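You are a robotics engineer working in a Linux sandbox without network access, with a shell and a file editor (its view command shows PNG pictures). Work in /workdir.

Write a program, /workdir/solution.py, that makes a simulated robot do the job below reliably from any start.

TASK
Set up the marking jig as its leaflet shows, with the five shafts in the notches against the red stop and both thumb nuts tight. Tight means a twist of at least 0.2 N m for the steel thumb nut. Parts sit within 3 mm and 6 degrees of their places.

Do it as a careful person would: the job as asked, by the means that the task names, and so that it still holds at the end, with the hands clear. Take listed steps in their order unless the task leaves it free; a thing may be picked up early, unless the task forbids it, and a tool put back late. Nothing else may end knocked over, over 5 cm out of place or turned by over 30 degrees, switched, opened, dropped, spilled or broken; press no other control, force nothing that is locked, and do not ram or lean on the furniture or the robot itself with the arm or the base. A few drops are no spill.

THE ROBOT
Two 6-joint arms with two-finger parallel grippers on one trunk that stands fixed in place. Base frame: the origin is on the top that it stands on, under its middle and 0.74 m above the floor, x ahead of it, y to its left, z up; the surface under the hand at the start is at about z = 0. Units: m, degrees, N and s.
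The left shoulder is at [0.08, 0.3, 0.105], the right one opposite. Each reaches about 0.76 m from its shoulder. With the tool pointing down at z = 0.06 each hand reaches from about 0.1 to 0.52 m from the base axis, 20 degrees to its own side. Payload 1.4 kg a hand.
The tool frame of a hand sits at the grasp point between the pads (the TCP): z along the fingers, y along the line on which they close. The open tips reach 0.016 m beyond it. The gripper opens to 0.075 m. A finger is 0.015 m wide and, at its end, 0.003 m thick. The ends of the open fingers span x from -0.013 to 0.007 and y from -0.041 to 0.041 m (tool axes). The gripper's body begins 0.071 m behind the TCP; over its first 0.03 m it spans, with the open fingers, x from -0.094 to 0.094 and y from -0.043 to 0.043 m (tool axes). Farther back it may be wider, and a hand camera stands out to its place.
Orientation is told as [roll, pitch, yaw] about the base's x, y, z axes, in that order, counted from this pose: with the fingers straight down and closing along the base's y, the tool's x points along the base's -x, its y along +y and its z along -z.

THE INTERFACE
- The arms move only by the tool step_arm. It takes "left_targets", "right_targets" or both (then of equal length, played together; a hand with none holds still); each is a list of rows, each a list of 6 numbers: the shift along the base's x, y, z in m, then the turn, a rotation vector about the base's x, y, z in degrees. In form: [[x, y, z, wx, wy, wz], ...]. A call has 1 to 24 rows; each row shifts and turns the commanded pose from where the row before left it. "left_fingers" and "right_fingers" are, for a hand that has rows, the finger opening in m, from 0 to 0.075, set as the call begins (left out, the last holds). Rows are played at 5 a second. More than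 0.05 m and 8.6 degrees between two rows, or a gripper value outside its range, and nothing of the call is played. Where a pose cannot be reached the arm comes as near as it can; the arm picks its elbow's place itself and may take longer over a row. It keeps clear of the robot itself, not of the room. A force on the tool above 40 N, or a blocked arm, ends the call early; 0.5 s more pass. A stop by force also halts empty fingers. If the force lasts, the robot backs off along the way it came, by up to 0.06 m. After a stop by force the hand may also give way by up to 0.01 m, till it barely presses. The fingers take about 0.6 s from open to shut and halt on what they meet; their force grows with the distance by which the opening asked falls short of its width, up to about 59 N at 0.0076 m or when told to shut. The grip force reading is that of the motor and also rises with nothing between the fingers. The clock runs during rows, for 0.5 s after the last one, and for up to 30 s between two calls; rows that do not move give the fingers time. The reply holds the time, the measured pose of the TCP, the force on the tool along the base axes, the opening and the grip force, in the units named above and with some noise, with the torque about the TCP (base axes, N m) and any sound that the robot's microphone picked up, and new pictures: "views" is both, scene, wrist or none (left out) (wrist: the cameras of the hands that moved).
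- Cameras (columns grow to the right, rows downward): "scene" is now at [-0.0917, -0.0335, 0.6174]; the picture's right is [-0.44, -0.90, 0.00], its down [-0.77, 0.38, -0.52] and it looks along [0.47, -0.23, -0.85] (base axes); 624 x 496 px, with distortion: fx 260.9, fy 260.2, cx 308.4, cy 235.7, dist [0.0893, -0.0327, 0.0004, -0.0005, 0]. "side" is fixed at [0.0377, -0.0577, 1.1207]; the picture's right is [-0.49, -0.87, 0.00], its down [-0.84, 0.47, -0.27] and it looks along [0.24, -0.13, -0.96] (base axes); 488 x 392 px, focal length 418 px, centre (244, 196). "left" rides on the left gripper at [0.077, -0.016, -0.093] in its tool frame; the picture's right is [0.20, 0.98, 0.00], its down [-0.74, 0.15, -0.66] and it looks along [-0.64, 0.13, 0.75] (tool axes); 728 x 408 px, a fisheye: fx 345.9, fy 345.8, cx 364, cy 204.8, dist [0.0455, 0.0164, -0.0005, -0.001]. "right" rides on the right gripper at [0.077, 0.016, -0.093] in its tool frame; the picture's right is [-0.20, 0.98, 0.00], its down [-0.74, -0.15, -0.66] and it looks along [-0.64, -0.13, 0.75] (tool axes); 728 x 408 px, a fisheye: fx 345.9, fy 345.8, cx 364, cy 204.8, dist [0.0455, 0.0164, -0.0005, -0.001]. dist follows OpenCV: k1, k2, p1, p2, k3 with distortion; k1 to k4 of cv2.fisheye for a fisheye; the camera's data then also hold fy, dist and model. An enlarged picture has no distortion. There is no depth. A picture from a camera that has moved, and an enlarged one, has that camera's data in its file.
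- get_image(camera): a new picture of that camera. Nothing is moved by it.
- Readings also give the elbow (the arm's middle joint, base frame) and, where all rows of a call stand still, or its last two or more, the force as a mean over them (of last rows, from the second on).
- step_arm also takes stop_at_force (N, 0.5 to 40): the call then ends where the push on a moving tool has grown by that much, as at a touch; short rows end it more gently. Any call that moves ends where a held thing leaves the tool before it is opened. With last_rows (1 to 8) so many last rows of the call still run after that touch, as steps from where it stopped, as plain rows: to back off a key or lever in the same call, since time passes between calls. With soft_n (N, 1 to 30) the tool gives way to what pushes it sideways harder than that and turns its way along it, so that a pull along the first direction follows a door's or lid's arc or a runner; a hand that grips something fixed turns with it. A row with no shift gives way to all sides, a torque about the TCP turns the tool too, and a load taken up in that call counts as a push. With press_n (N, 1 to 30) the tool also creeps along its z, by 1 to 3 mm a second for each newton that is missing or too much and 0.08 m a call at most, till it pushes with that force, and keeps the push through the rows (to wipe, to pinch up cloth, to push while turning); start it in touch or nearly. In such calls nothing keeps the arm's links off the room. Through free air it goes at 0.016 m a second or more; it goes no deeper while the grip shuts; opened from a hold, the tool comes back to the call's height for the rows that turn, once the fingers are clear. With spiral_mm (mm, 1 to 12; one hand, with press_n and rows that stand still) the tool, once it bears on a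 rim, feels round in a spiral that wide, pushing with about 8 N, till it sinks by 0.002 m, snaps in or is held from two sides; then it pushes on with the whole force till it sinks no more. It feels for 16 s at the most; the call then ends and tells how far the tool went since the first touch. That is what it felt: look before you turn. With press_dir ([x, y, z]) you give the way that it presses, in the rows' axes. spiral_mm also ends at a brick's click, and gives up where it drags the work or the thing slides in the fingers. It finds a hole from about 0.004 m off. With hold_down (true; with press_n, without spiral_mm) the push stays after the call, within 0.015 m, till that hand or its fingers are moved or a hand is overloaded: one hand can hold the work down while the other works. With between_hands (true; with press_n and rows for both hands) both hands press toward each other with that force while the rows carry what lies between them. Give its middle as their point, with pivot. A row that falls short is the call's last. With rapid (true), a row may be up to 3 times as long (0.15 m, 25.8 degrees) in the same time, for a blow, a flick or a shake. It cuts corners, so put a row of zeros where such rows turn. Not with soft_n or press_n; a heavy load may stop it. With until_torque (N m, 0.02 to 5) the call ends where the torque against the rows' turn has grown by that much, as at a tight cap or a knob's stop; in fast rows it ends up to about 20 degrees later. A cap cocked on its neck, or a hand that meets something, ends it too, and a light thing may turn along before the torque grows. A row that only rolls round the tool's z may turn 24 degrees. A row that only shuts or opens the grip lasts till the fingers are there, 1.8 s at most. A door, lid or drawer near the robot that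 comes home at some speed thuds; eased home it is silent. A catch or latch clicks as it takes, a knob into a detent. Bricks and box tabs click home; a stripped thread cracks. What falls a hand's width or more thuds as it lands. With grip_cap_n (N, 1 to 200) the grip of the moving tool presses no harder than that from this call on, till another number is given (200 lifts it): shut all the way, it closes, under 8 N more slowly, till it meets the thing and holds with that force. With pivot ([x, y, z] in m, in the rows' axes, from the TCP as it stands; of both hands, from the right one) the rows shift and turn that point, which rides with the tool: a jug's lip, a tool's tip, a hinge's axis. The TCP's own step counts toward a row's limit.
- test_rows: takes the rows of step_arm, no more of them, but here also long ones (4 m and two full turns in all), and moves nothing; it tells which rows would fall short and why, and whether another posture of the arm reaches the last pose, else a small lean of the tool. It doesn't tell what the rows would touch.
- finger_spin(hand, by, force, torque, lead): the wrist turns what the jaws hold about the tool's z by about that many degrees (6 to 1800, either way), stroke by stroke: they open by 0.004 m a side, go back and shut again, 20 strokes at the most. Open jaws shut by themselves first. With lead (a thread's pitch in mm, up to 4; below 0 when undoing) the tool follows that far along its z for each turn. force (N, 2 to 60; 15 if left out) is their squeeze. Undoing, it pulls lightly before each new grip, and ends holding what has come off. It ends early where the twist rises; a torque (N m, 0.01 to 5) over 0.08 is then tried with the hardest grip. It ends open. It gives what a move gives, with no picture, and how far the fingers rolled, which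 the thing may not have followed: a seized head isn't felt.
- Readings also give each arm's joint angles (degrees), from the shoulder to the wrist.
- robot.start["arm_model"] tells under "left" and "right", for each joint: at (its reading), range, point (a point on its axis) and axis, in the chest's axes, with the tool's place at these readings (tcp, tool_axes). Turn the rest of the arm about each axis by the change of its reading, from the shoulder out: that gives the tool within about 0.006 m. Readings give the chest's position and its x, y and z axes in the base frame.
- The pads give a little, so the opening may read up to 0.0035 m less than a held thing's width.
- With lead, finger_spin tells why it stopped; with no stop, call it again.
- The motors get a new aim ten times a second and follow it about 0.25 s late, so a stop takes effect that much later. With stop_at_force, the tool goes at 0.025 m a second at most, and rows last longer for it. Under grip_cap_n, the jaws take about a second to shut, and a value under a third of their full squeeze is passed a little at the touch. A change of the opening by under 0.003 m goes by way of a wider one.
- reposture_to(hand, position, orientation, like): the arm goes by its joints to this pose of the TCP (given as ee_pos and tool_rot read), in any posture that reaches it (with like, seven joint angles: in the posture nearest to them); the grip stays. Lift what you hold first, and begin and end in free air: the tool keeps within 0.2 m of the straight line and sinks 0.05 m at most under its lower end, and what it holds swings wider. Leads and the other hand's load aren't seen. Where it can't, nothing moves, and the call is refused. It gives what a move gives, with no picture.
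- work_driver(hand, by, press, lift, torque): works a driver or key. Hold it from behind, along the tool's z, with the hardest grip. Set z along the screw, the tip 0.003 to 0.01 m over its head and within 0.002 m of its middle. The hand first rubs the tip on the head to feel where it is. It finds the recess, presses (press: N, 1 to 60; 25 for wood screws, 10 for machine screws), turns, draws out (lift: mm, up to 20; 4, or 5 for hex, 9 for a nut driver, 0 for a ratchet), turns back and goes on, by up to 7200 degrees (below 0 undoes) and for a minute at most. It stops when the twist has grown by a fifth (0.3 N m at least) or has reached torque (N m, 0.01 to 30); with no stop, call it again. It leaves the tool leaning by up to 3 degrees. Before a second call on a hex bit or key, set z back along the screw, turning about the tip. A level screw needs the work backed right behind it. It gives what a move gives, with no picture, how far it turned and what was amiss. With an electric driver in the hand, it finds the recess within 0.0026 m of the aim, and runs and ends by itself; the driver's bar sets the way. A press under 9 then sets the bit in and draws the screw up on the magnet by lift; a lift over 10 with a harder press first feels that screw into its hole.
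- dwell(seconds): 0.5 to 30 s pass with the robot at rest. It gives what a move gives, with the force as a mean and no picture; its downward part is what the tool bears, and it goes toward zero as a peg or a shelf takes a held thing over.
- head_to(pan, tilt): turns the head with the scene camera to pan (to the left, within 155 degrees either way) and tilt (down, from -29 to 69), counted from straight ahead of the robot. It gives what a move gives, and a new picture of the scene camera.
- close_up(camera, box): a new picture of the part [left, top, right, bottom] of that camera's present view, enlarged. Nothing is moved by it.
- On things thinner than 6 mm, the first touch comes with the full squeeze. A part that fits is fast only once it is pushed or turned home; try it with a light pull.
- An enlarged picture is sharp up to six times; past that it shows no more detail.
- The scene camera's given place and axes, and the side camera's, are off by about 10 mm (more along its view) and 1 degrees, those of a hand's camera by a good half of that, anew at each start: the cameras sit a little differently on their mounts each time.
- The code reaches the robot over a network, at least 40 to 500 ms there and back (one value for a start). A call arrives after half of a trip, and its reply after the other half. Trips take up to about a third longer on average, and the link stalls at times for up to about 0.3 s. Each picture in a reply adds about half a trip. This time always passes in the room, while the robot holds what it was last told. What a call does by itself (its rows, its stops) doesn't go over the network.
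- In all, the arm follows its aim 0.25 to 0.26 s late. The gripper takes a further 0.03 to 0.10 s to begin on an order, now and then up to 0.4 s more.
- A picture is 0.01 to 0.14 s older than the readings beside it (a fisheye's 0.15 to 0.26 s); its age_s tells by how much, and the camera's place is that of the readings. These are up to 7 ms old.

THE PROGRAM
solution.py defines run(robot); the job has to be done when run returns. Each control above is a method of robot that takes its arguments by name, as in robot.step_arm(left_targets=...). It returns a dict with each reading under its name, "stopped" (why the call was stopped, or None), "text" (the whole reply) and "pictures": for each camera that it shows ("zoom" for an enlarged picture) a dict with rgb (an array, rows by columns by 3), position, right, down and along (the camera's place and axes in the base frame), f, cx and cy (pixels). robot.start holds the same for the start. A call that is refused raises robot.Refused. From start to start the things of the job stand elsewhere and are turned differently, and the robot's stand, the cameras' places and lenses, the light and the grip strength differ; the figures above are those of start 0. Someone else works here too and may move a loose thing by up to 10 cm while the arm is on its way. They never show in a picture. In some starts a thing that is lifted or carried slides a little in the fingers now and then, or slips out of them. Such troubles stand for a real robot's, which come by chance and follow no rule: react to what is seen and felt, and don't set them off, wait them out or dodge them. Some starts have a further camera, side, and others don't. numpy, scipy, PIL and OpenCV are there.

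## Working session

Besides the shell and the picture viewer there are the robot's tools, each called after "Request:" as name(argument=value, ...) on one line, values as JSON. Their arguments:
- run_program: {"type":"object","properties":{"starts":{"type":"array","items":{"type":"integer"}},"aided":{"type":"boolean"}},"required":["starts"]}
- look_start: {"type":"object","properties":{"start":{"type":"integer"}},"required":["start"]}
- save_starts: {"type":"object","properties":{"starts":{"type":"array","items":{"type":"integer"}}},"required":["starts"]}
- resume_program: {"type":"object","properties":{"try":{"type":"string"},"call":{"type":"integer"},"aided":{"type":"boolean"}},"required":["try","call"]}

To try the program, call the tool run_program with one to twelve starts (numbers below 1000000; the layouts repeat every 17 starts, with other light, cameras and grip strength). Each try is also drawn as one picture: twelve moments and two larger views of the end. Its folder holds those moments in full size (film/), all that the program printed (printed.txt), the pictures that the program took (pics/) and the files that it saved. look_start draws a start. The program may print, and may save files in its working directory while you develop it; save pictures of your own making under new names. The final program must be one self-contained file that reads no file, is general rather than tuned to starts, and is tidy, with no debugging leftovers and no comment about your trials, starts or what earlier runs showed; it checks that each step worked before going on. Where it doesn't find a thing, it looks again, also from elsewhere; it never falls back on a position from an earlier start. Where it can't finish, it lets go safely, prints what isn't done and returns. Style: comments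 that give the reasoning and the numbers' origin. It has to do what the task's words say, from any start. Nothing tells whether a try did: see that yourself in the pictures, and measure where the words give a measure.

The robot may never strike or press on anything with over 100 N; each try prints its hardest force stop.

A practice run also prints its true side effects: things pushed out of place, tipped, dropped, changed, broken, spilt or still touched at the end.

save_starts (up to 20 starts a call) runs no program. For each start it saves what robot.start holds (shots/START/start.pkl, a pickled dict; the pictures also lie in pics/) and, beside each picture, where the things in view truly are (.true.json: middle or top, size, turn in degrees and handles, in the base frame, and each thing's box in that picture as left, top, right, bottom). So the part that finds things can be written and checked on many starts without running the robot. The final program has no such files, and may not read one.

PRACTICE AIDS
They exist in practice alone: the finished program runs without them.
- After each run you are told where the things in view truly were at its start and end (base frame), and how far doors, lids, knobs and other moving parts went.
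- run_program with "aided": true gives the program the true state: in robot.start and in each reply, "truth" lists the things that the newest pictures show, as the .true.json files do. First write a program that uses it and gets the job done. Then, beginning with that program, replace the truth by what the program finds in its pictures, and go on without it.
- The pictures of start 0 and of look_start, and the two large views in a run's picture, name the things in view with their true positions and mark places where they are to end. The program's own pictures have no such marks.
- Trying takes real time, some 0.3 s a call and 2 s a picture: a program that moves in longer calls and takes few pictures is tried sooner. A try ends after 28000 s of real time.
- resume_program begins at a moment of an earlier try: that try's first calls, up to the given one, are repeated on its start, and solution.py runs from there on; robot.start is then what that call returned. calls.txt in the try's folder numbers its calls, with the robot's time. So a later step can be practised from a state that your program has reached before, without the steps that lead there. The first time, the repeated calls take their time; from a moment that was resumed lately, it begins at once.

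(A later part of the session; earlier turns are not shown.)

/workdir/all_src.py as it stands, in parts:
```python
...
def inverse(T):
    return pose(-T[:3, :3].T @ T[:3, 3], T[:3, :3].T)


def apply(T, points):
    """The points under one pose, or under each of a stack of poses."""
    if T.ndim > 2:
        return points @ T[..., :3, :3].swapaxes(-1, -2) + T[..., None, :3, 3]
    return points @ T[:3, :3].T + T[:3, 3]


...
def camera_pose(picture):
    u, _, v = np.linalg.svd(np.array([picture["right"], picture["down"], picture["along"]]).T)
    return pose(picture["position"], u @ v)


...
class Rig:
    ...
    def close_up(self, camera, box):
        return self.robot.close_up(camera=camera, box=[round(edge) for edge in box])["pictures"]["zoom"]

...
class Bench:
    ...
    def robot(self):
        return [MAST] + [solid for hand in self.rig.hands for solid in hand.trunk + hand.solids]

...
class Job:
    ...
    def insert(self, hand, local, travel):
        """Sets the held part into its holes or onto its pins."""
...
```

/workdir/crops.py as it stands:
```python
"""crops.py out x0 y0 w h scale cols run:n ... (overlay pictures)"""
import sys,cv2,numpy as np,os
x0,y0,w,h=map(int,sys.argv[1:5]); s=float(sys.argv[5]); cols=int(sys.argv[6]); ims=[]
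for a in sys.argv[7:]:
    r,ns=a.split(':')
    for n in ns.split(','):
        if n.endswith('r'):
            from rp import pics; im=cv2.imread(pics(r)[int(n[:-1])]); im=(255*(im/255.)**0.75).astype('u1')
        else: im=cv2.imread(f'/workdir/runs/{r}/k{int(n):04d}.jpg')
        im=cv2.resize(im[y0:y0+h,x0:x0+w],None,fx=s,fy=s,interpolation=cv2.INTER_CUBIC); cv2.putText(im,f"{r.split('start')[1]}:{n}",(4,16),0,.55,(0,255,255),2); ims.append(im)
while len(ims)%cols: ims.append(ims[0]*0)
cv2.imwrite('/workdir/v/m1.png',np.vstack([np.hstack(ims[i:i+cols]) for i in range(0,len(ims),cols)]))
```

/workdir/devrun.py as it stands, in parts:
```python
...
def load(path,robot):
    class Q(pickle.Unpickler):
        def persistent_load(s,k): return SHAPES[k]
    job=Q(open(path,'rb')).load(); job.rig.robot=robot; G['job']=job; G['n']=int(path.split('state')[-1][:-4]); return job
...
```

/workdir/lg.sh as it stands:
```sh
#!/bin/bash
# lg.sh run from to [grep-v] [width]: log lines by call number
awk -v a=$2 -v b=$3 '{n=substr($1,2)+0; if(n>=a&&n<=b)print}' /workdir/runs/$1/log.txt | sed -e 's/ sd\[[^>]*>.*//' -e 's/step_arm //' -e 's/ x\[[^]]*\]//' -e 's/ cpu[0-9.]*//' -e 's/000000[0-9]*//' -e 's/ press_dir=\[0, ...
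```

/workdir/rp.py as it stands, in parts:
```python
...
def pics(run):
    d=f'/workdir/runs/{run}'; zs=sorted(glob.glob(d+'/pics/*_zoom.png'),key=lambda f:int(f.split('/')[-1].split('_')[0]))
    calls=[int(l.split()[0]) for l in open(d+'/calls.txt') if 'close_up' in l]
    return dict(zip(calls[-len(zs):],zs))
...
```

```bash
cd /workdir; python3 crops.py 0 0 728 728 0.62 3 020_start61:139,141,148; ./lg.sh 020_start61 136 139 'orient\|see [a-z]* s' 220;  ./lg.sh 020_start61 152 185 'orient\|see [a-z]* s\|THINGS\|cand' 220; ./lg.sh 020_start65 341 354 'orient\|see [a-z]* s' 200; ./lg.sh 020_start65 404 425 'orient\|see [a-z]* s' 200
```

```text
[136] .  r7[-95.0 0.1 202.1 -0.1 -46.7 -0.0] ->[249.9 -303.5 513.0][-179.9 -70.3 179.0] F[1 3 -4] M[-0.04 -0.05 -0.14] w25.6 
[137] . f=0.026 l12[71.6 -0.7 -327.1 -0.4 81.1 -1.0] ->[318.3 299.3 184.0][-0.1 -30.1 0.1] F[-2 -0 -1] M[-0.01 -0.07 0.00] w25.5 
[138] . f=0.026 l20[-237.9 -418.4 -81.0 17.6 14.8 -100.3] ->[78.4 -118.8 100.9][0.0 -5.5 -100.3] F[-1 -1 1] M[-0.01 0.00 0.05] w25.5 
[139] look tool[66.0 -130.8 96.2] rail@plate[45.4 -206.7 12.2] z[-0.006 -0.016 1.000] TRUE[46.0 -207.0 11.0] tilt0
[152] .  l4[0.0 1.0 28.0 -7.4 -0.2 0.2] ->[83.5 -111.4 213.8][1.9 -21.0 -100.3] F[1 -10 4] M[0.09 0.06 -0.07] w15.6 
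[153] .  l2[-4.0 -2.8 6.5 -1.5 0.8 -0.7] ->[81.4 -113.3 221.4][2.0 -22.4 -100.7] F[0 1 -1] M[0.06 0.00 0.07] w15.6 
[154] .  l23[406.4 418.8 -168.0 6.8 11.8 100.2] ->[487.5 303.8 86.7][-0.6 -11.8 -0.1] F[0 -0 11] M[0.03 -0.23 0.02] w15.6 
[156] . press_n=2 l24 ->[488.6 303.9 87.1][-0.5 -11.6 -0.2] F[-8 0 4] M[0.06 -0.30 0.03] w15.6 
[156] LET_GO
[157] . f=0.026 l3 ->[487.8 303.5 75.1][-0.5 -9.8 -0.2] F[1 -0 2] M[0.03 0.04 -0.03] w25.8 
[158] .  l3[-0.2 0.2 36.1 0.0 0.0 -0.1] ->[484.1 303.6 101.2][-0.5 -8.7 -0.2] F[-0 0 -1] M[0.01 -0.03 0.04] w25.8 
[159] .  l20[-237.1 -4.9 411.2 0.4 -102.0 0.1] ->[250.2 295.3 512.3][-177.7 -69.6 176.7] F[1 2 2] M[-0.04 0.06 0.02] w25.8 
[159] SURVEY
[160] . head_to pan=0 tilt=60 
[170] SAVED leg
[170] LEG rail left cost0.3 last=True from[467 308 11] tilt7 to[246 -87 26] tilt7 grip[-2 0 7]
[171] . f=0.026 l12[66.6 3.7 -331.4 0.9 81.0 1.8] ->[316.8 302.7 185.2][0.9 -30.6 -0.4] F[2 0 3] M[0.02 0.02 0.01] w25.8 
[172] . f=0.026 l9[147.8 1.1 -88.7 -1.1 26.6 0.3] ->[462.2 301.5 93.0][-0.3 -3.1 0.2] F[-2 -0 -0] M[0.01 -0.01 -0.01] w25.8 
[173] look tool[463.1 305.7 93.7] rail@plate[-394.6 193.4 11.4] z[0.005 0.004 1.000] TRUE[-394.0 193.0 11.0] tilt0
[174] .  l3[2.3 2.7 -52.6 0.7 -0.3 0.1] ->[465.4 304.1 44.1][0.0 -3.9 0.6] F[0 -1 1] M[-0.04 -0.01 0.02] w25.8 
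[175] PICK
[175] look tool[465.7 308.0 45.6] rail@plate[-394.8 193.1 11.1] z[0.006 0.004 1.000] TRUE[-394.0 193.0 11.0] tilt0
[176] .  l4[-0.5 0.1 -27.0 0.1 0.3 -0.2] ->[465.5 304.7 17.4][0.2 -3.5 0.4] F[-0 -0 1] M[0.01 0.05 0.01] w25.8 
[177] .  l2[-0.7 -1.3 -1.5 0.0 0.1 0.0] ->[465.1 304.4 15.3][0.2 -3.4 0.4] F[-6 -1 2] M[0.00 -0.10 0.02] w25.8 
[178] . f=0.0 l3 ->[465.1 303.9 15.7][0.1 -3.5 0.3] F[-1 1 1] M[0.01 -0.12 0.01] w15.9 
[179] .  l7[0.9 0.5 33.7 -0.0 -0.5 -0.0] ->[463.2 304.2 37.4][0.1 -2.3 0.4] F[1 0 -3] M[0.00 -0.03 0.00] w15.9 
[180] .  l2[1.1 -0.2 0.7 -0.0 -0.9 -0.2] ->[464.8 304.6 41.2][0.1 -3.4 0.4] F[0 -1 -2] M[0.00 0.02 -0.02] w15.9 
[181] see rail* s0.84 n383 z1.4 off[0.7 0.1 0.4 -0.5 -0.4 -0.2]
[181] INSERT
[181] look tool[465.4 309.4 42.8] held[-1.4 0.0 7.1] z[-0.12 0.01 -0.99] rail@plate[-395.7 193.6 36.2] z[-0.001 0.001 1.000] TRUE[-394.0 192.0 36.0] tilt0
[182] .  l21[-212.6 -379.3 47.0 0.9 -2.3 -90.3] ->[253.5 -73.4 89.3][-2.2 -5.1 -89.9] F[4 -9 1] M[0.09 0.01 0.04] w15.9 
[183] see rail* s0.83 n383 z0.4 off[-0.0 0.0 0.1 0.1 -0.0 0.0]
[183] look tool[246.1 -83.5 86.1] held[-1.4 0.0 7.1] z[-0.13 0.01 -0.99] rail@plate[-0.8 -29.2 80.3] z[-0.001 0.005 1.000] TRUE[-1.0 -29.0 79.0] tilt0
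[184] .  l5[0.2 -1.8 -37.7 0.2 -0.5 0.5] ->[253.1 -75.7 53.8][-1.6 -5.4 -89.7] F[1 -0 -2] M[0.04 0.06 -0.01] w15.9 
[185] see rail* s0.83 n383 z0.1 off[-0.0 0.0 0.0 0.0 -0.0 0.0]
[185] look tool[246.5 -84.5 51.1] held[-1.4 0.0 7.0] z[-0.13 0.01 -0.99] rail@plate[0.1 -28.4 45.1] z[-0.008 -0.001 1.000] TRUE[0.0 -28.0 45.0] tilt1
[341] SITS True 1.2
[341] SAVED leg
[341] LEG nut right cost0.1 last=False from[462 -29 21] tilt14 to[190 -110 11] tilt3 grip[-2 -1 13]
[341] look tool[334.0 -190.4 78.9] shaft@plate[63.6 -3.5 40.5] z[-0.003 1.000 0.002] TRUE[64.0 -3.0 39.0] tilt4
[342] . f=0.036 r9[126.6 159.5 40.8 4.5 -19.0 32.1] ->[449.3 -38.2 117.4][1.5 -20.8 32.8] F[-2 -2 -1] M[0.00 0.01 0.02] w35.8 stops so far: 1
[343] identify 0.91@1 0.91@1 0.87@1 0.87@1 0.86@1 0.86@1 0.86@2
[343] look tool[458.2 -29.5 113.6] nut@plate[-96.1 128.3 22.1] z[-0.016 0.006 1.000] TRUE[-96.0 128.0 22.0] tilt0
[344] .  r3[0.6 0.1 -57.1 -2.4 3.3 0.5] ->[450.2 -38.0 62.1][1.0 -16.9 33.6] F[1 1 0] M[0.01 0.04 -0.04] w35.8 stops so far: 1
[345] PICK
[345] look tool[458.8 -29.7 59.0] nut@plate[-96.2 128.4 22.0] z[-0.014 0.006 1.000] TRUE[-96.0 128.0 22.0] tilt0
[346] .  r4[1.0 0.1 -25.1 0.5 0.2 -0.4] ->[450.7 -39.1 37.0][1.2 -16.7 33.4] F[-0 0 1] M[-0.02 -0.01 -0.04] w35.8 stops so far: 1
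[347] . f=0.0 r3 ->[450.0 -38.7 34.4][1.2 -16.7 33.5] F[0 0 -0] M[0.02 -0.01 0.01] w24.8 stops so far: 1
[348] .  r5[0.4 -0.1 23.1 0.2 -0.4 0.1] ->[449.7 -40.0 51.3][1.4 -16.3 33.3] F[-1 -0 -0] M[-0.03 -0.02 -0.01] w24.8 stops so far: 1
[349] .  r2[0.2 0.8 6.7 -0.2 -0.4 0.2] ->[449.9 -38.5 58.0][1.3 -16.8 33.5] F[0 -1 -1] M[-0.01 0.01 0.03] w24.8 stops so far: 1
[350] identify 0.84@1 0.84@1 0.83@1 0.79@0 0.75@0 0.44@99 0.42@36
[350] see nut* s0.79 n99 z1.0 off[0.6 -0.1 -0.5 0.2 -0.7 -0.0]
[350] SET_DOWN
[350] look tool[458.5 -30.2 54.6] held[-1.5 -0.3 11.3] z[-0.24 0.00 -0.97] nut@plate[-96.5 129.1 44.8] z[-0.009 -0.007 1.000] TRUE[-96.0 128.0 45.0] tilt0
[351] .  r13[-276.9 -74.0 10.9 -12.8 13.1 27.1] ->[174.0 -111.1 75.9][2.3 0.8 60.2] F[0 1 0] M[0.00 0.00 -0.02] w24.8 stops so far: 1
[352] see nut* s0.81 n100 z0.4 off[0.1 0.1 -0.2 0.3 -0.1 0.0]
[352] look tool[190.1 -109.1 76.4] held[-1.7 -0.3 11.5] z[-0.24 -0.00 -0.97] nut@plate[-19.8 -143.4 64.5] z[-0.255 0.150 0.955] TRUE[-19.0 -144.0 65.0] tilt17
[353] .  r5[-0.9 -0.6 -47.5 -0.8 0.3 -0.0] ->[173.1 -112.9 28.3][2.4 1.7 60.4] F[-1 -0 1] M[-0.02 -0.01 -0.05] w0.2 stops so far: 1
[354] .  r2[0.9 1.6 4.4 0.5 -0.5 -0.2] ->[172.8 -112.8 28.6][2.3 1.8 60.6] F[1 1 1] M[0.00 0.01 0.01] w0.2 STOPPED stopped in row 2 (right hand): the held thing left the tool stops so far: 1
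[354] TROUBLE the move was stopped: stopped in row 2 (right hand): the held thing left the tool
[354] RECOVER
[354] SAVED recover
[354] UNLOAD
[404] .  r2[-0.7 0.3 -3.0 0.0 -1.6 -0.2] ->[306.4 -25.6 88.0][-4.2 46.6 168.6] F[0 -0 -0] M[0.01 -0.01 0.00] w24.0 stops so far: 1
[405] .  r2[-0.0 -2.6 0.9 -0.8 0.4 -0.5] ->[305.6 -30.7 86.3][-1.5 46.5 170.0] F[1 -3 -1] M[0.05 0.03 0.04] w24.1 stops so far: 1
[406] .  r2[0.7 3.2 2.8 1.4 -0.2 0.1] ->[307.4 -23.7 89.9][-4.7 46.7 167.9] F[1 -0 -0] M[0.11 -0.01 0.01] w24.1 stops so far: 1
[407] .  r2[-1.5 -5.4 -2.7 -1.5 0.6 -0.1] ->[305.7 -31.2 87.9][-1.5 46.4 169.8] F[-1 -1 2] M[-0.02 -0.01 -0.01] w24.1 stops so far: 1
[408] .  r2[0.7 5.0 1.1 1.4 -0.4 0.3] ->[305.6 -27.5 88.5][-3.2 46.4 168.8] F[1 0 -0] M[-0.04 -0.01 0.01] w24.1 stops so far: 1
[409] .  r2[-0.1 0.2 -8.9 -0.3 0.1 -0.0] ->[306.2 -27.6 84.9][-2.9 47.1 169.0] F[0 0 4] M[-0.07 0.28 -0.02] w24.1 stops so far: 1
[410] . press_n=3 r4 ->[306.5 -28.0 84.9][-2.9 47.3 168.9] F[-0 0 4] M[-0.09 0.23 0.01] w24.1 stops so far: 1
[411] . press_n=3 r5[1.1 0.7 -2.9 -0.8 1.5 -30.9] ->[307.1 -28.9 80.3][-0.6 46.9 140.6] F[-1 -3 3] M[0.11 0.20 0.06] w24.1 stops so far: 1
[412] .  r5[0.3 -0.1 22.3 0.3 -0.1 0.1] ->[307.0 -27.9 81.8][-0.5 45.2 139.8] F[-1 -3 -3] M[-0.09 -0.25 0.06] w24.1 stops so far: 1
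[413] .  r2[0.2 -0.3 6.7 -0.2 0.1 -0.0] ->[306.7 -27.4 82.2][-0.5 44.6 139.4] F[-0 -2 -6] M[-0.13 -0.25 0.07] w24.1 stops so far: 1
[414] .  r5[0.1 -2.2 1.2 0.7 -1.5 30.4] ->[306.5 -27.5 86.6][-3.0 45.1 168.2] F[3 6 -5] M[0.05 -0.17 -0.11] w24.1 stops so far: 1
[415] see nut* s0.88 n73 z0.8 off[-0.2 0.0 -0.2 -0.2 0.0 0.1]
[415] look tool[320.4 -20.6 83.9] held[-3.4 -0.1 12.6] z[0.74 0.00 -0.67] nut@plate[-103.9 -5.0 74.5] z[0.001 0.024 1.000] TRUE[-104.0 -5.0 74.0] tilt0
[416] see nut* s0.88 n72 z0.4 off[-0.0 0.0 -0.2 -0.1 0.1 0.1]
[416] look tool[320.3 -20.4 83.7] held[-3.6 -0.2 12.7] z[0.75 0.00 -0.67] nut@plate[-103.9 -5.0 74.5] z[-0.000 0.028 1.000] TRUE[-104.0 -5.0 74.0] tilt0
[417] .  r2[-0.6 -0.7 2.4 -0.0 -1.6 0.7] ->[305.9 -28.4 96.6][-3.8 47.3 168.8] F[1 2 -1] M[0.06 0.02 0.03] w24.1 stops so far: 1
[418] .  r2[-0.2 -0.1 -10.4 -0.3 1.0 -0.6] ->[306.8 -29.9 91.1][-3.2 47.1 168.8] F[-0 -2 -0] M[0.00 0.00 0.04] w24.1 stops so far: 1
[419] .  r2[-0.5 2.4 -0.6 0.4 0.2 -0.0] ->[305.8 -28.8 89.0][-3.2 47.0 168.6] F[-0 -1 -1] M[0.00 0.02 0.04] w24.1 stops so far: 1
[420] .  r2[-0.6 -1.5 -8.8 -0.4 0.1 -0.0] ->[306.0 -27.6 85.3][-3.5 47.1 168.6] F[-0 1 2] M[-0.13 0.29 0.02] w23.9 stops so far: 1
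[421] . press_n=3 r4 ->[306.3 -28.0 85.1][-3.7 47.7 168.4] F[-1 -0 3] M[-0.08 0.22 -0.02] w23.9 stops so far: 1
[422] . press_n=3 r5[1.1 0.1 -4.0 -0.8 1.6 -30.7] ->[307.1 -29.4 80.5][-1.2 47.4 140.2] F[-0 -2 2] M[0.06 0.24 0.06] w23.9 stops so far: 1
[423] .  r5[0.3 -0.1 22.3 0.3 -0.1 0.1] ->[306.8 -28.2 81.8][-1.1 45.5 139.3] F[-0 -2 -4] M[-0.10 -0.21 0.06] w23.9 stops so far: 1
[424] .  r2[0.2 -0.3 6.7 -0.2 0.1 -0.0] ->[306.3 -27.7 82.2][-0.9 44.7 138.9] F[1 -3 -6] M[-0.02 -0.29 0.14] w23.9 stops so far: 1
[425] .  r5[0.3 -2.2 1.6 0.6 -1.6 30.3] ->[306.1 -27.3 86.6][-3.4 45.3 168.3] F[3 5 -5] M[0.04 0.00 -0.01] w23.9 stops so far: 1
```

View /workdir/v/m1.png

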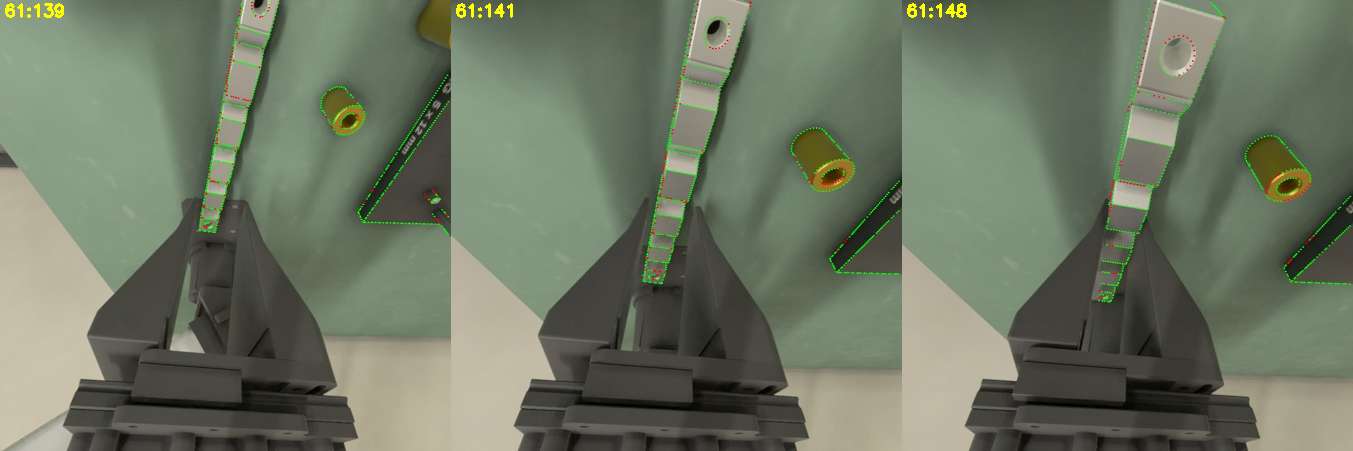

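```bash
cd /workdir; python3 - <<'EOF'
from rp import *
P=pics('020_start61')
a=cv2.imread(P[155]); b=cv2.imread(P[139])[250:480,230:460]; b=cv2.resize(b,(728,728),interpolation=cv2.INTER_CUBIC)
im=np.hstack([a,b]); im=(255*(im/255.)**0.65).astype('u1')
cv2.imwrite('v/m1.png',im)
EOF
ls runs/020_start61/film; sed -n '143,157p' runs/020_start61/calls.txt; grep -E '^\[(144|145|149|151|152|154) ' runs/020_start61/log.txt | cut -c1-400
```

```text
00_0s.png
01_61s.png
02_97s.png
03_160s.png
04_225s.png
05_321s.png
06_445s.png
07_622s.png
08_816s.png
09_1015s.png
10_1190s.png
11_1362s.png
143 247.8 s step_arm
144 249.8 s step_arm
145 250.9 s step_arm
146 251.9 s step_arm
147 253.0 s step_arm
148 253.1 s close_up
149 255.5 s step_arm
150 256.8 s step_arm
151 257.6 s step_arm
152 259.1 s step_arm
153 260.1 s step_arm
154 265.6 s step_arm
155 265.8 s close_up
156 271.3 s step_arm
157 272.8 s step_arm
[144 250s]   . step_arm  l7[0.3 -0.1 34.7 -0.5 -0.0 -0.0] ->[81.3 -118.4 39.2][-1.3 -3.7 -100.2] F[-1 4 -9] M[0.28 -0.01 -0.01] w15.6 
[145 251s]   . step_arm  l2[-1.5 -1.3 8.7 -1.2 -0.1 -0.0] ->[81.0 -118.4 40.0][-1.3 -3.9 -100.2] F[-0 -3 -9] M[0.42 -0.02 -0.03] w15.6 
[149 256s]   . step_arm  l15[172.9 43.5 44.6 -4.7 2.5 10.3] ->[79.3 -116.4 195.7][0.0 -16.4 -100.5] F[-0 -2 1] M[-0.02 0.04 -0.02] w15.6 
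[149 256s] TROUBLE the left hand did not get there
[149 256s] RECOVER
[149 256s] SAVED recover
[149 256s] UNLOAD
[151 258s]   . step_arm  l4[-0.2 7.5 19.6 0.5 0.0 0.0] ->[79.9 -114.2 193.4][-0.1 -15.6 -100.4] F[-0 1 -2] M[0.02 0.09 -0.04] w15.6 
[152 259s]   . step_arm  l4[0.0 1.0 28.0 -7.4 -0.2 0.2] ->[83.5 -111.4 213.8][1.9 -21.0 -100.3] F[1 -10 4] M[0.09 0.06 -0.07] w15.6 
[154 266s]   . step_arm  l23[406.4 418.8 -168.0 6.8 11.8 100.2] ->[487.5 303.8 86.7][-0.6 -11.8 -0.1] F[0 -0 11] M[0.03 -0.23 0.02] w15.6 
```

View /workdir/v/m1.png

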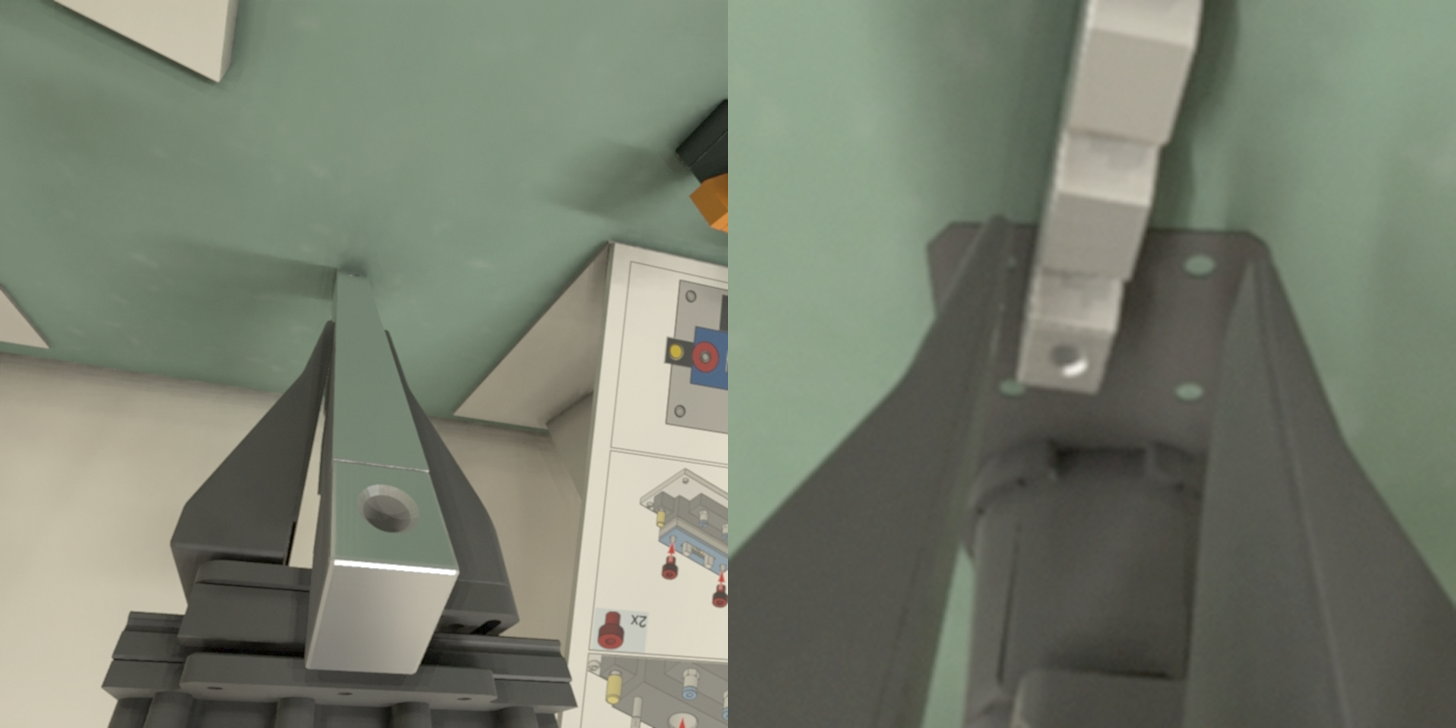

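```bash
cd /workdir; grep THINGS runs/020_start61/log.txt | head -1 | grep -o 'rail\[[^]]*\]'; grep -E 'LEG|TROUBLE' runs/020_start61/log.txt | cut -c1-150 | head -12; ls shots | head -40; python3 - <<'EOF'
import json,glob
for s in sorted(glob.glob('/workdir/shots/*'),key=lambda x:int(x.split('/')[-1])):
    seen={}
    for f in glob.glob(s+'/pics/*.true.json'):
        j=json.load(open(f)); j=j if isinstance(j,list) else j.get('things',j)
        for t in j:
            if t['name'] in('notched rail','red stop','clamp bar','steel shaft'):
                c=t['centre']; 
                if c[0]<0.19: seen[(t['name'],round(c[0],3),round(c[1],3),round(c[2],3))]=t.get('turn',t.get('yaw'))
    n=int(s.split('/')[-1])
    if n<17 or n%17==10: print(n,seen)
EOF
```

```text
rail[68 -133 11]
rail[372 -424 11]
[20 13s] LEG dowel left cost0.1 last=True from[419 231 20] tilt7 to[327 -41 22] tilt7 grip[-0 2 18] cpu65
[36 61s] LEG dowel left cost0.1 last=True from[364 244 21] tilt7 to[327 -41 22] tilt7 grip[0 2 18] cpu70
[59 97s] LEG dowel left cost0.6 last=True from[419 231 20] tilt15 to[327 -131 22] tilt15 grip[1 -0 18] cpu75
[83 135s] LEG stop right cost0.1 last=True from[221 -318 14] tilt0 to[327 -87 30] tilt0 grip[1 -0 11] cpu79
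[88 154s] LEG stop right cost0.1 last=True from[222 -318 14] tilt0 to[328 -87 29] tilt0 grip[1 0 5] cpu80
[112 190s] LEG rail right cost0.3 last=True from[372 -424 11] tilt0 to[294 -87 26] tilt0 grip[1 0 7] cpu85
[134 226s] LEG rail left cost0.1 last=True from[68 -132 11] tilt8 to[246 -87 26] tilt7 grip[2 0 7] cpu89
[149 256s] TROUBLE the left hand did not get there
[170 280s] LEG rail left cost0.3 last=True from[467 308 11] tilt7 to[246 -87 26] tilt7 grip[-2 0 7] cpu111
[194 334s] LEG sleeve left cost0.3 last=True from[142 -102 16] tilt8 to[270 17 31] tilt7 grip[-0 2 15] cpu116
[218 368s] LEG sleeve right cost0.3 last=True from[181 -57 16] tilt8 to[270 -190 30] tilt7 grip[-2 -1 15] cpu122
[242 406s] LEG shaft left cost0.3 last=True from[20 139 6] tilt2 to[271 -22 39] tilt7 grip[-12 0 1] cpu127
0
1
10
11
12
13
14
15
16
2
3
4
5
6
7
8
9
0 {('notched rail', 0.176, -0.466, 0.011): -101.0, ('steel shaft', 0.136, 0.019, 0.006): -18.0, ('steel shaft', 0.153, -0.124, 0.006): 58.0}
1 {('notched rail', 0.07, -0.155, 0.011): 165.0, ('clamp bar', 0.183, 0.054, 0.006): -108.0, ('steel shaft', 0.159, 0.246, 0.006): -171.0}
2 {('notched rail', 0.177, -0.208, 0.011): 115.0, ('steel shaft', 0.089, 0.067, 0.006): -1.0, ('steel shaft', 0.182, 0.238, 0.006): -93.0}
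3 {}
4 {('notched rail', 0.114, -0.139, 0.011): -56.0, ('steel shaft', 0.169, 0.283, 0.006): 49.0, ('steel shaft', 0.178, 0.179, 0.006): -139.0}
5 {('notched rail', 0.146, -0.447, 0.011): -143.0, ('steel shaft', 0.115, -0.026, 0.006): 136.0}
6 {('notched rail', 0.168, -0.174, 0.011): 99.0, ('steel shaft', 0.143, 0.037, 0.006): 133.0}
7 {('notched rail', 0.175, -0.497, 0.011): 65.0, ('steel shaft', 0.082, -0.075, 0.006): 171.0}
8 {('notched rail', 0.108, -0.542, 0.011): 117.0, ('steel shaft', 0.182, -0.133, 0.02): -107.0, ('steel shaft', 0.173, -0.164, 0.02): -107.0}
9 {('notched rail', 0.117, -0.136, 0.011): 14.0, ('steel shaft', 0.18, 0.344, 0.006): -154.0}
10 {('notched rail', 0.068, -0.136, 0.011): -100.0, ('steel shaft', 0.021, 0.136, 0.006): -63.0, ('steel shaft', 0.18, 0.287, 0.006): 124.0}
11 {('steel shaft', 0.106, 0.141, 0.006): -45.0, ('steel shaft', 0.125, -0.016, 0.006): 17.0}
12 {('steel shaft', 0.105, 0.148, 0.006): 82.0}
13 {('notched rail', 0.055, -0.497, 0.011): -139.0, ('steel shaft', 0.187, 0.026, 0.02): -91.0, ('steel shaft', 0.132, 0.122, 0.006): 106.0, ('steel shaft', 0.186, -0.038, 0.02): -91.0, ('steel shaft', 0.102, -0.037, 0.006): 172.0}
14 {('steel shaft', 0.146, 0.177, 0.006): -38.0, ('steel shaft', 0.087, -0.099, 0.006): 124.0}
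15 {('notched rail', 0.167, -0.448, 0.011): -130.0}
16 {('notched rail', 0.167, -0.115, 0.011): 167.0, ('steel shaft', 0.125, 0.193, 0.006): 120.0}
```

```bash
cd /workdir; cat > solution.py <<'EOF'
import sys; sys.path.insert(0,'/workdir')
from devrun import *
def run(robot):
    ims=[]
    def shot():
        p=robot.get_image(camera='scene')['pictures']['scene']
        T=camera_pose(p); q=apply(inverse(T),np.array([0.065,-0.215,0.04])); u=q[:2]/q[2]*p['f']+[p['cx'],p['cy']]
        z=robot.close_up(camera='scene',box=[int(u[0]-55),int(u[1]-45),int(u[0]+55),int(u[1]+45)])['pictures']['zoom']['rgb']
        z2=robot.close_up(camera='left',box=[264,80,464,280])['pictures']['zoom']['rgb']
        ims.append(np.vstack([cv2.resize(np.ascontiguousarray(z[:,:,::-1]),(440,360)),cv2.resize(np.ascontiguousarray(z2[:,:,::-1]),(440,440))]))
    robot.head_to(pan=-50,tilt=65); shot()
    for k in range(12):
        r=robot.step_arm(left_targets=[[0,0,0.004,0,0,0]]*2+[[0]*6]*3)
        t=[x for x in r.get('truth',[]) if x['name']=='notched rail']
        print(k,r['left_ee_pos'],r['left_tool_rot'],r['left_ft_force'],r['left_ft_torque'])
        if k in (3,7,11): shot()
    cv2.imwrite('/workdir/v/m1.png',(255*(np.hstack(ims)/255.)**0.7).astype('u1'))
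EOF
```

```text
(no output)
```

Request:
resume_program(try="020_start61", call=143, aided=true)

```text
start 61: the program ran to its end; ended at 272 s after 25 calls; force stops 0; side effects: jig rail is still touched; picture: runs/023_start61/film.png
truly, at the start (base frame, m): jig plate middle [0.275, -0.09, 0.033], turned -90.0 degrees; locating dowel middle [0.365, 0.24, 0.021], turned -103.0 degrees; brass sleeve middle [0.143, -0.105, 0.016], turned 101.0 degrees; notched rail middle [0.068, -0.136, 0.011], turned -100.0 degrees; locating dowel middle [0.419, 0.227, 0.021], turned -103.0 degrees; brass sleeve middle [0.182, -0.06, 0.016], turned 30.0 degrees; notched rail middle [0.373, -0.428, 0.011], turned 94.0 degrees; red stop middle [0.222, -0.321, 0.014], turned -77.0 degrees; clamp bar middle [0.417, -0.115, 0.006], turned -82.0 degrees; steel shaft middle [0.021, 0.136, 0.006], turned -63.0 degrees; steel shaft middle [0.18, 0.287, 0.006], turned 124.0 degrees; steel shaft middle [0.229, 0.155, 0.02], turned -90.0 degrees; steel shaft middle [0.23, 0.123, 0.02], turned -90.0 degrees; steel shaft middle [0.23, 0.091, 0.02], turned -90.0 degrees; steel thumb nut middle [0.298, 0.17, 0.01], turned 0.0 degrees; steel thumb nut middle [0.413, 0.153, 0.024], turned -27.0 degrees
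truly, at the end (base frame, m): jig plate middle [0.275, -0.09, 0.033], turned -90.0 degrees; locating dowel middle [0.328, -0.045, 0.022], turned -127.0 degrees; brass sleeve middle [0.143, -0.105, 0.016], turned 101.0 degrees; notched rail middle [0.065, -0.138, 0.073], turned -101.0 degrees; locating dowel middle [0.328, -0.135, 0.022], turned 16.0 degrees; brass sleeve middle [0.182, -0.06, 0.016], turned 30.0 degrees; notched rail middle [0.294, -0.09, 0.027], turned -90.0 degrees; red stop middle [0.328, -0.09, 0.03], turned 90.0 degrees; clamp bar middle [0.417, -0.115, 0.006], turned -82.0 degrees; steel shaft middle [0.021, 0.136, 0.006], turned -63.0 degrees; steel shaft middle [0.18, 0.287, 0.006], turned 124.0 degrees; steel shaft middle [0.229, 0.155, 0.02], turned -90.0 degrees; steel shaft middle [0.23, 0.123, 0.02], turned -90.0 degrees; steel shaft middle [0.23, 0.091, 0.02], turned -90.0 degrees; steel thumb nut middle [0.298, 0.17, 0.01], turned 0.0 degrees; steel thumb nut middle [0.413, 0.153, 0.024], turned -27.0 degrees
0 [0.0804, -0.1187, 0.0258] [-1.1, -4.5, -100.2] [-0.2, 2.1, -1.7] [0.01, 0.02, 0.04]
1 [0.0815, -0.1185, 0.0316] [-1.2, -4.3, -100.1] [-0.5, 1.4, -1.9] [-0.01, 0.04, 0.0]
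2 [0.0818, -0.1184, 0.0376] [-1.2, -4.1, -100.1] [-0.3, 2.0, -3.5] [0.05, 0.0, -0.01]
3 [0.0817, -0.1181, 0.0396] [-1.4, -3.2, -100.1] [0.0, 1.0, -6.3] [0.18, -0.02, 0.0]
4 [0.0816, -0.1179, 0.041] [-1.5, -2.6, -100.2] [-0.4, 2.0, -7.0] [0.3, -0.02, 0.0]
5 [0.0816, -0.1166, 0.0455] [-1.7, -2.0, -100.2] [-0.6, 2.1, -4.5] [0.12, -0.03, -0.04]
6 [0.0806, -0.1152, 0.0515] [-2.1, -1.4, -100.2] [-0.4, 3.9, -9.8] [0.4, -0.02, -0.03]
7 [0.0797, -0.1136, 0.0609] [-2.4, -0.8, -100.4] [-0.4, -1.8, -6.8] [0.47, -0.07, -0.05]
8 [0.0798, -0.114, 0.0686] [-2.4, -1.1, -100.3] [-0.8, 2.5, -8.8] [0.37, -0.07, -0.08]
9 [0.0799, -0.1155, 0.0753] [-2.4, -1.3, -100.4] [-0.8, 2.1, -9.2] [0.39, -0.08, -0.03]
10 [0.0794, -0.1177, 0.0826] [-2.3, -1.6, -100.3] [-0.9, 1.0, -9.8] [0.39, -0.05, -0.04]
11 [0.0791, -0.12, 0.0883] [-2.3, -1.6, -100.4] [-1.4, 1.3, -10.0] [0.42, -0.05, -0.02]
```

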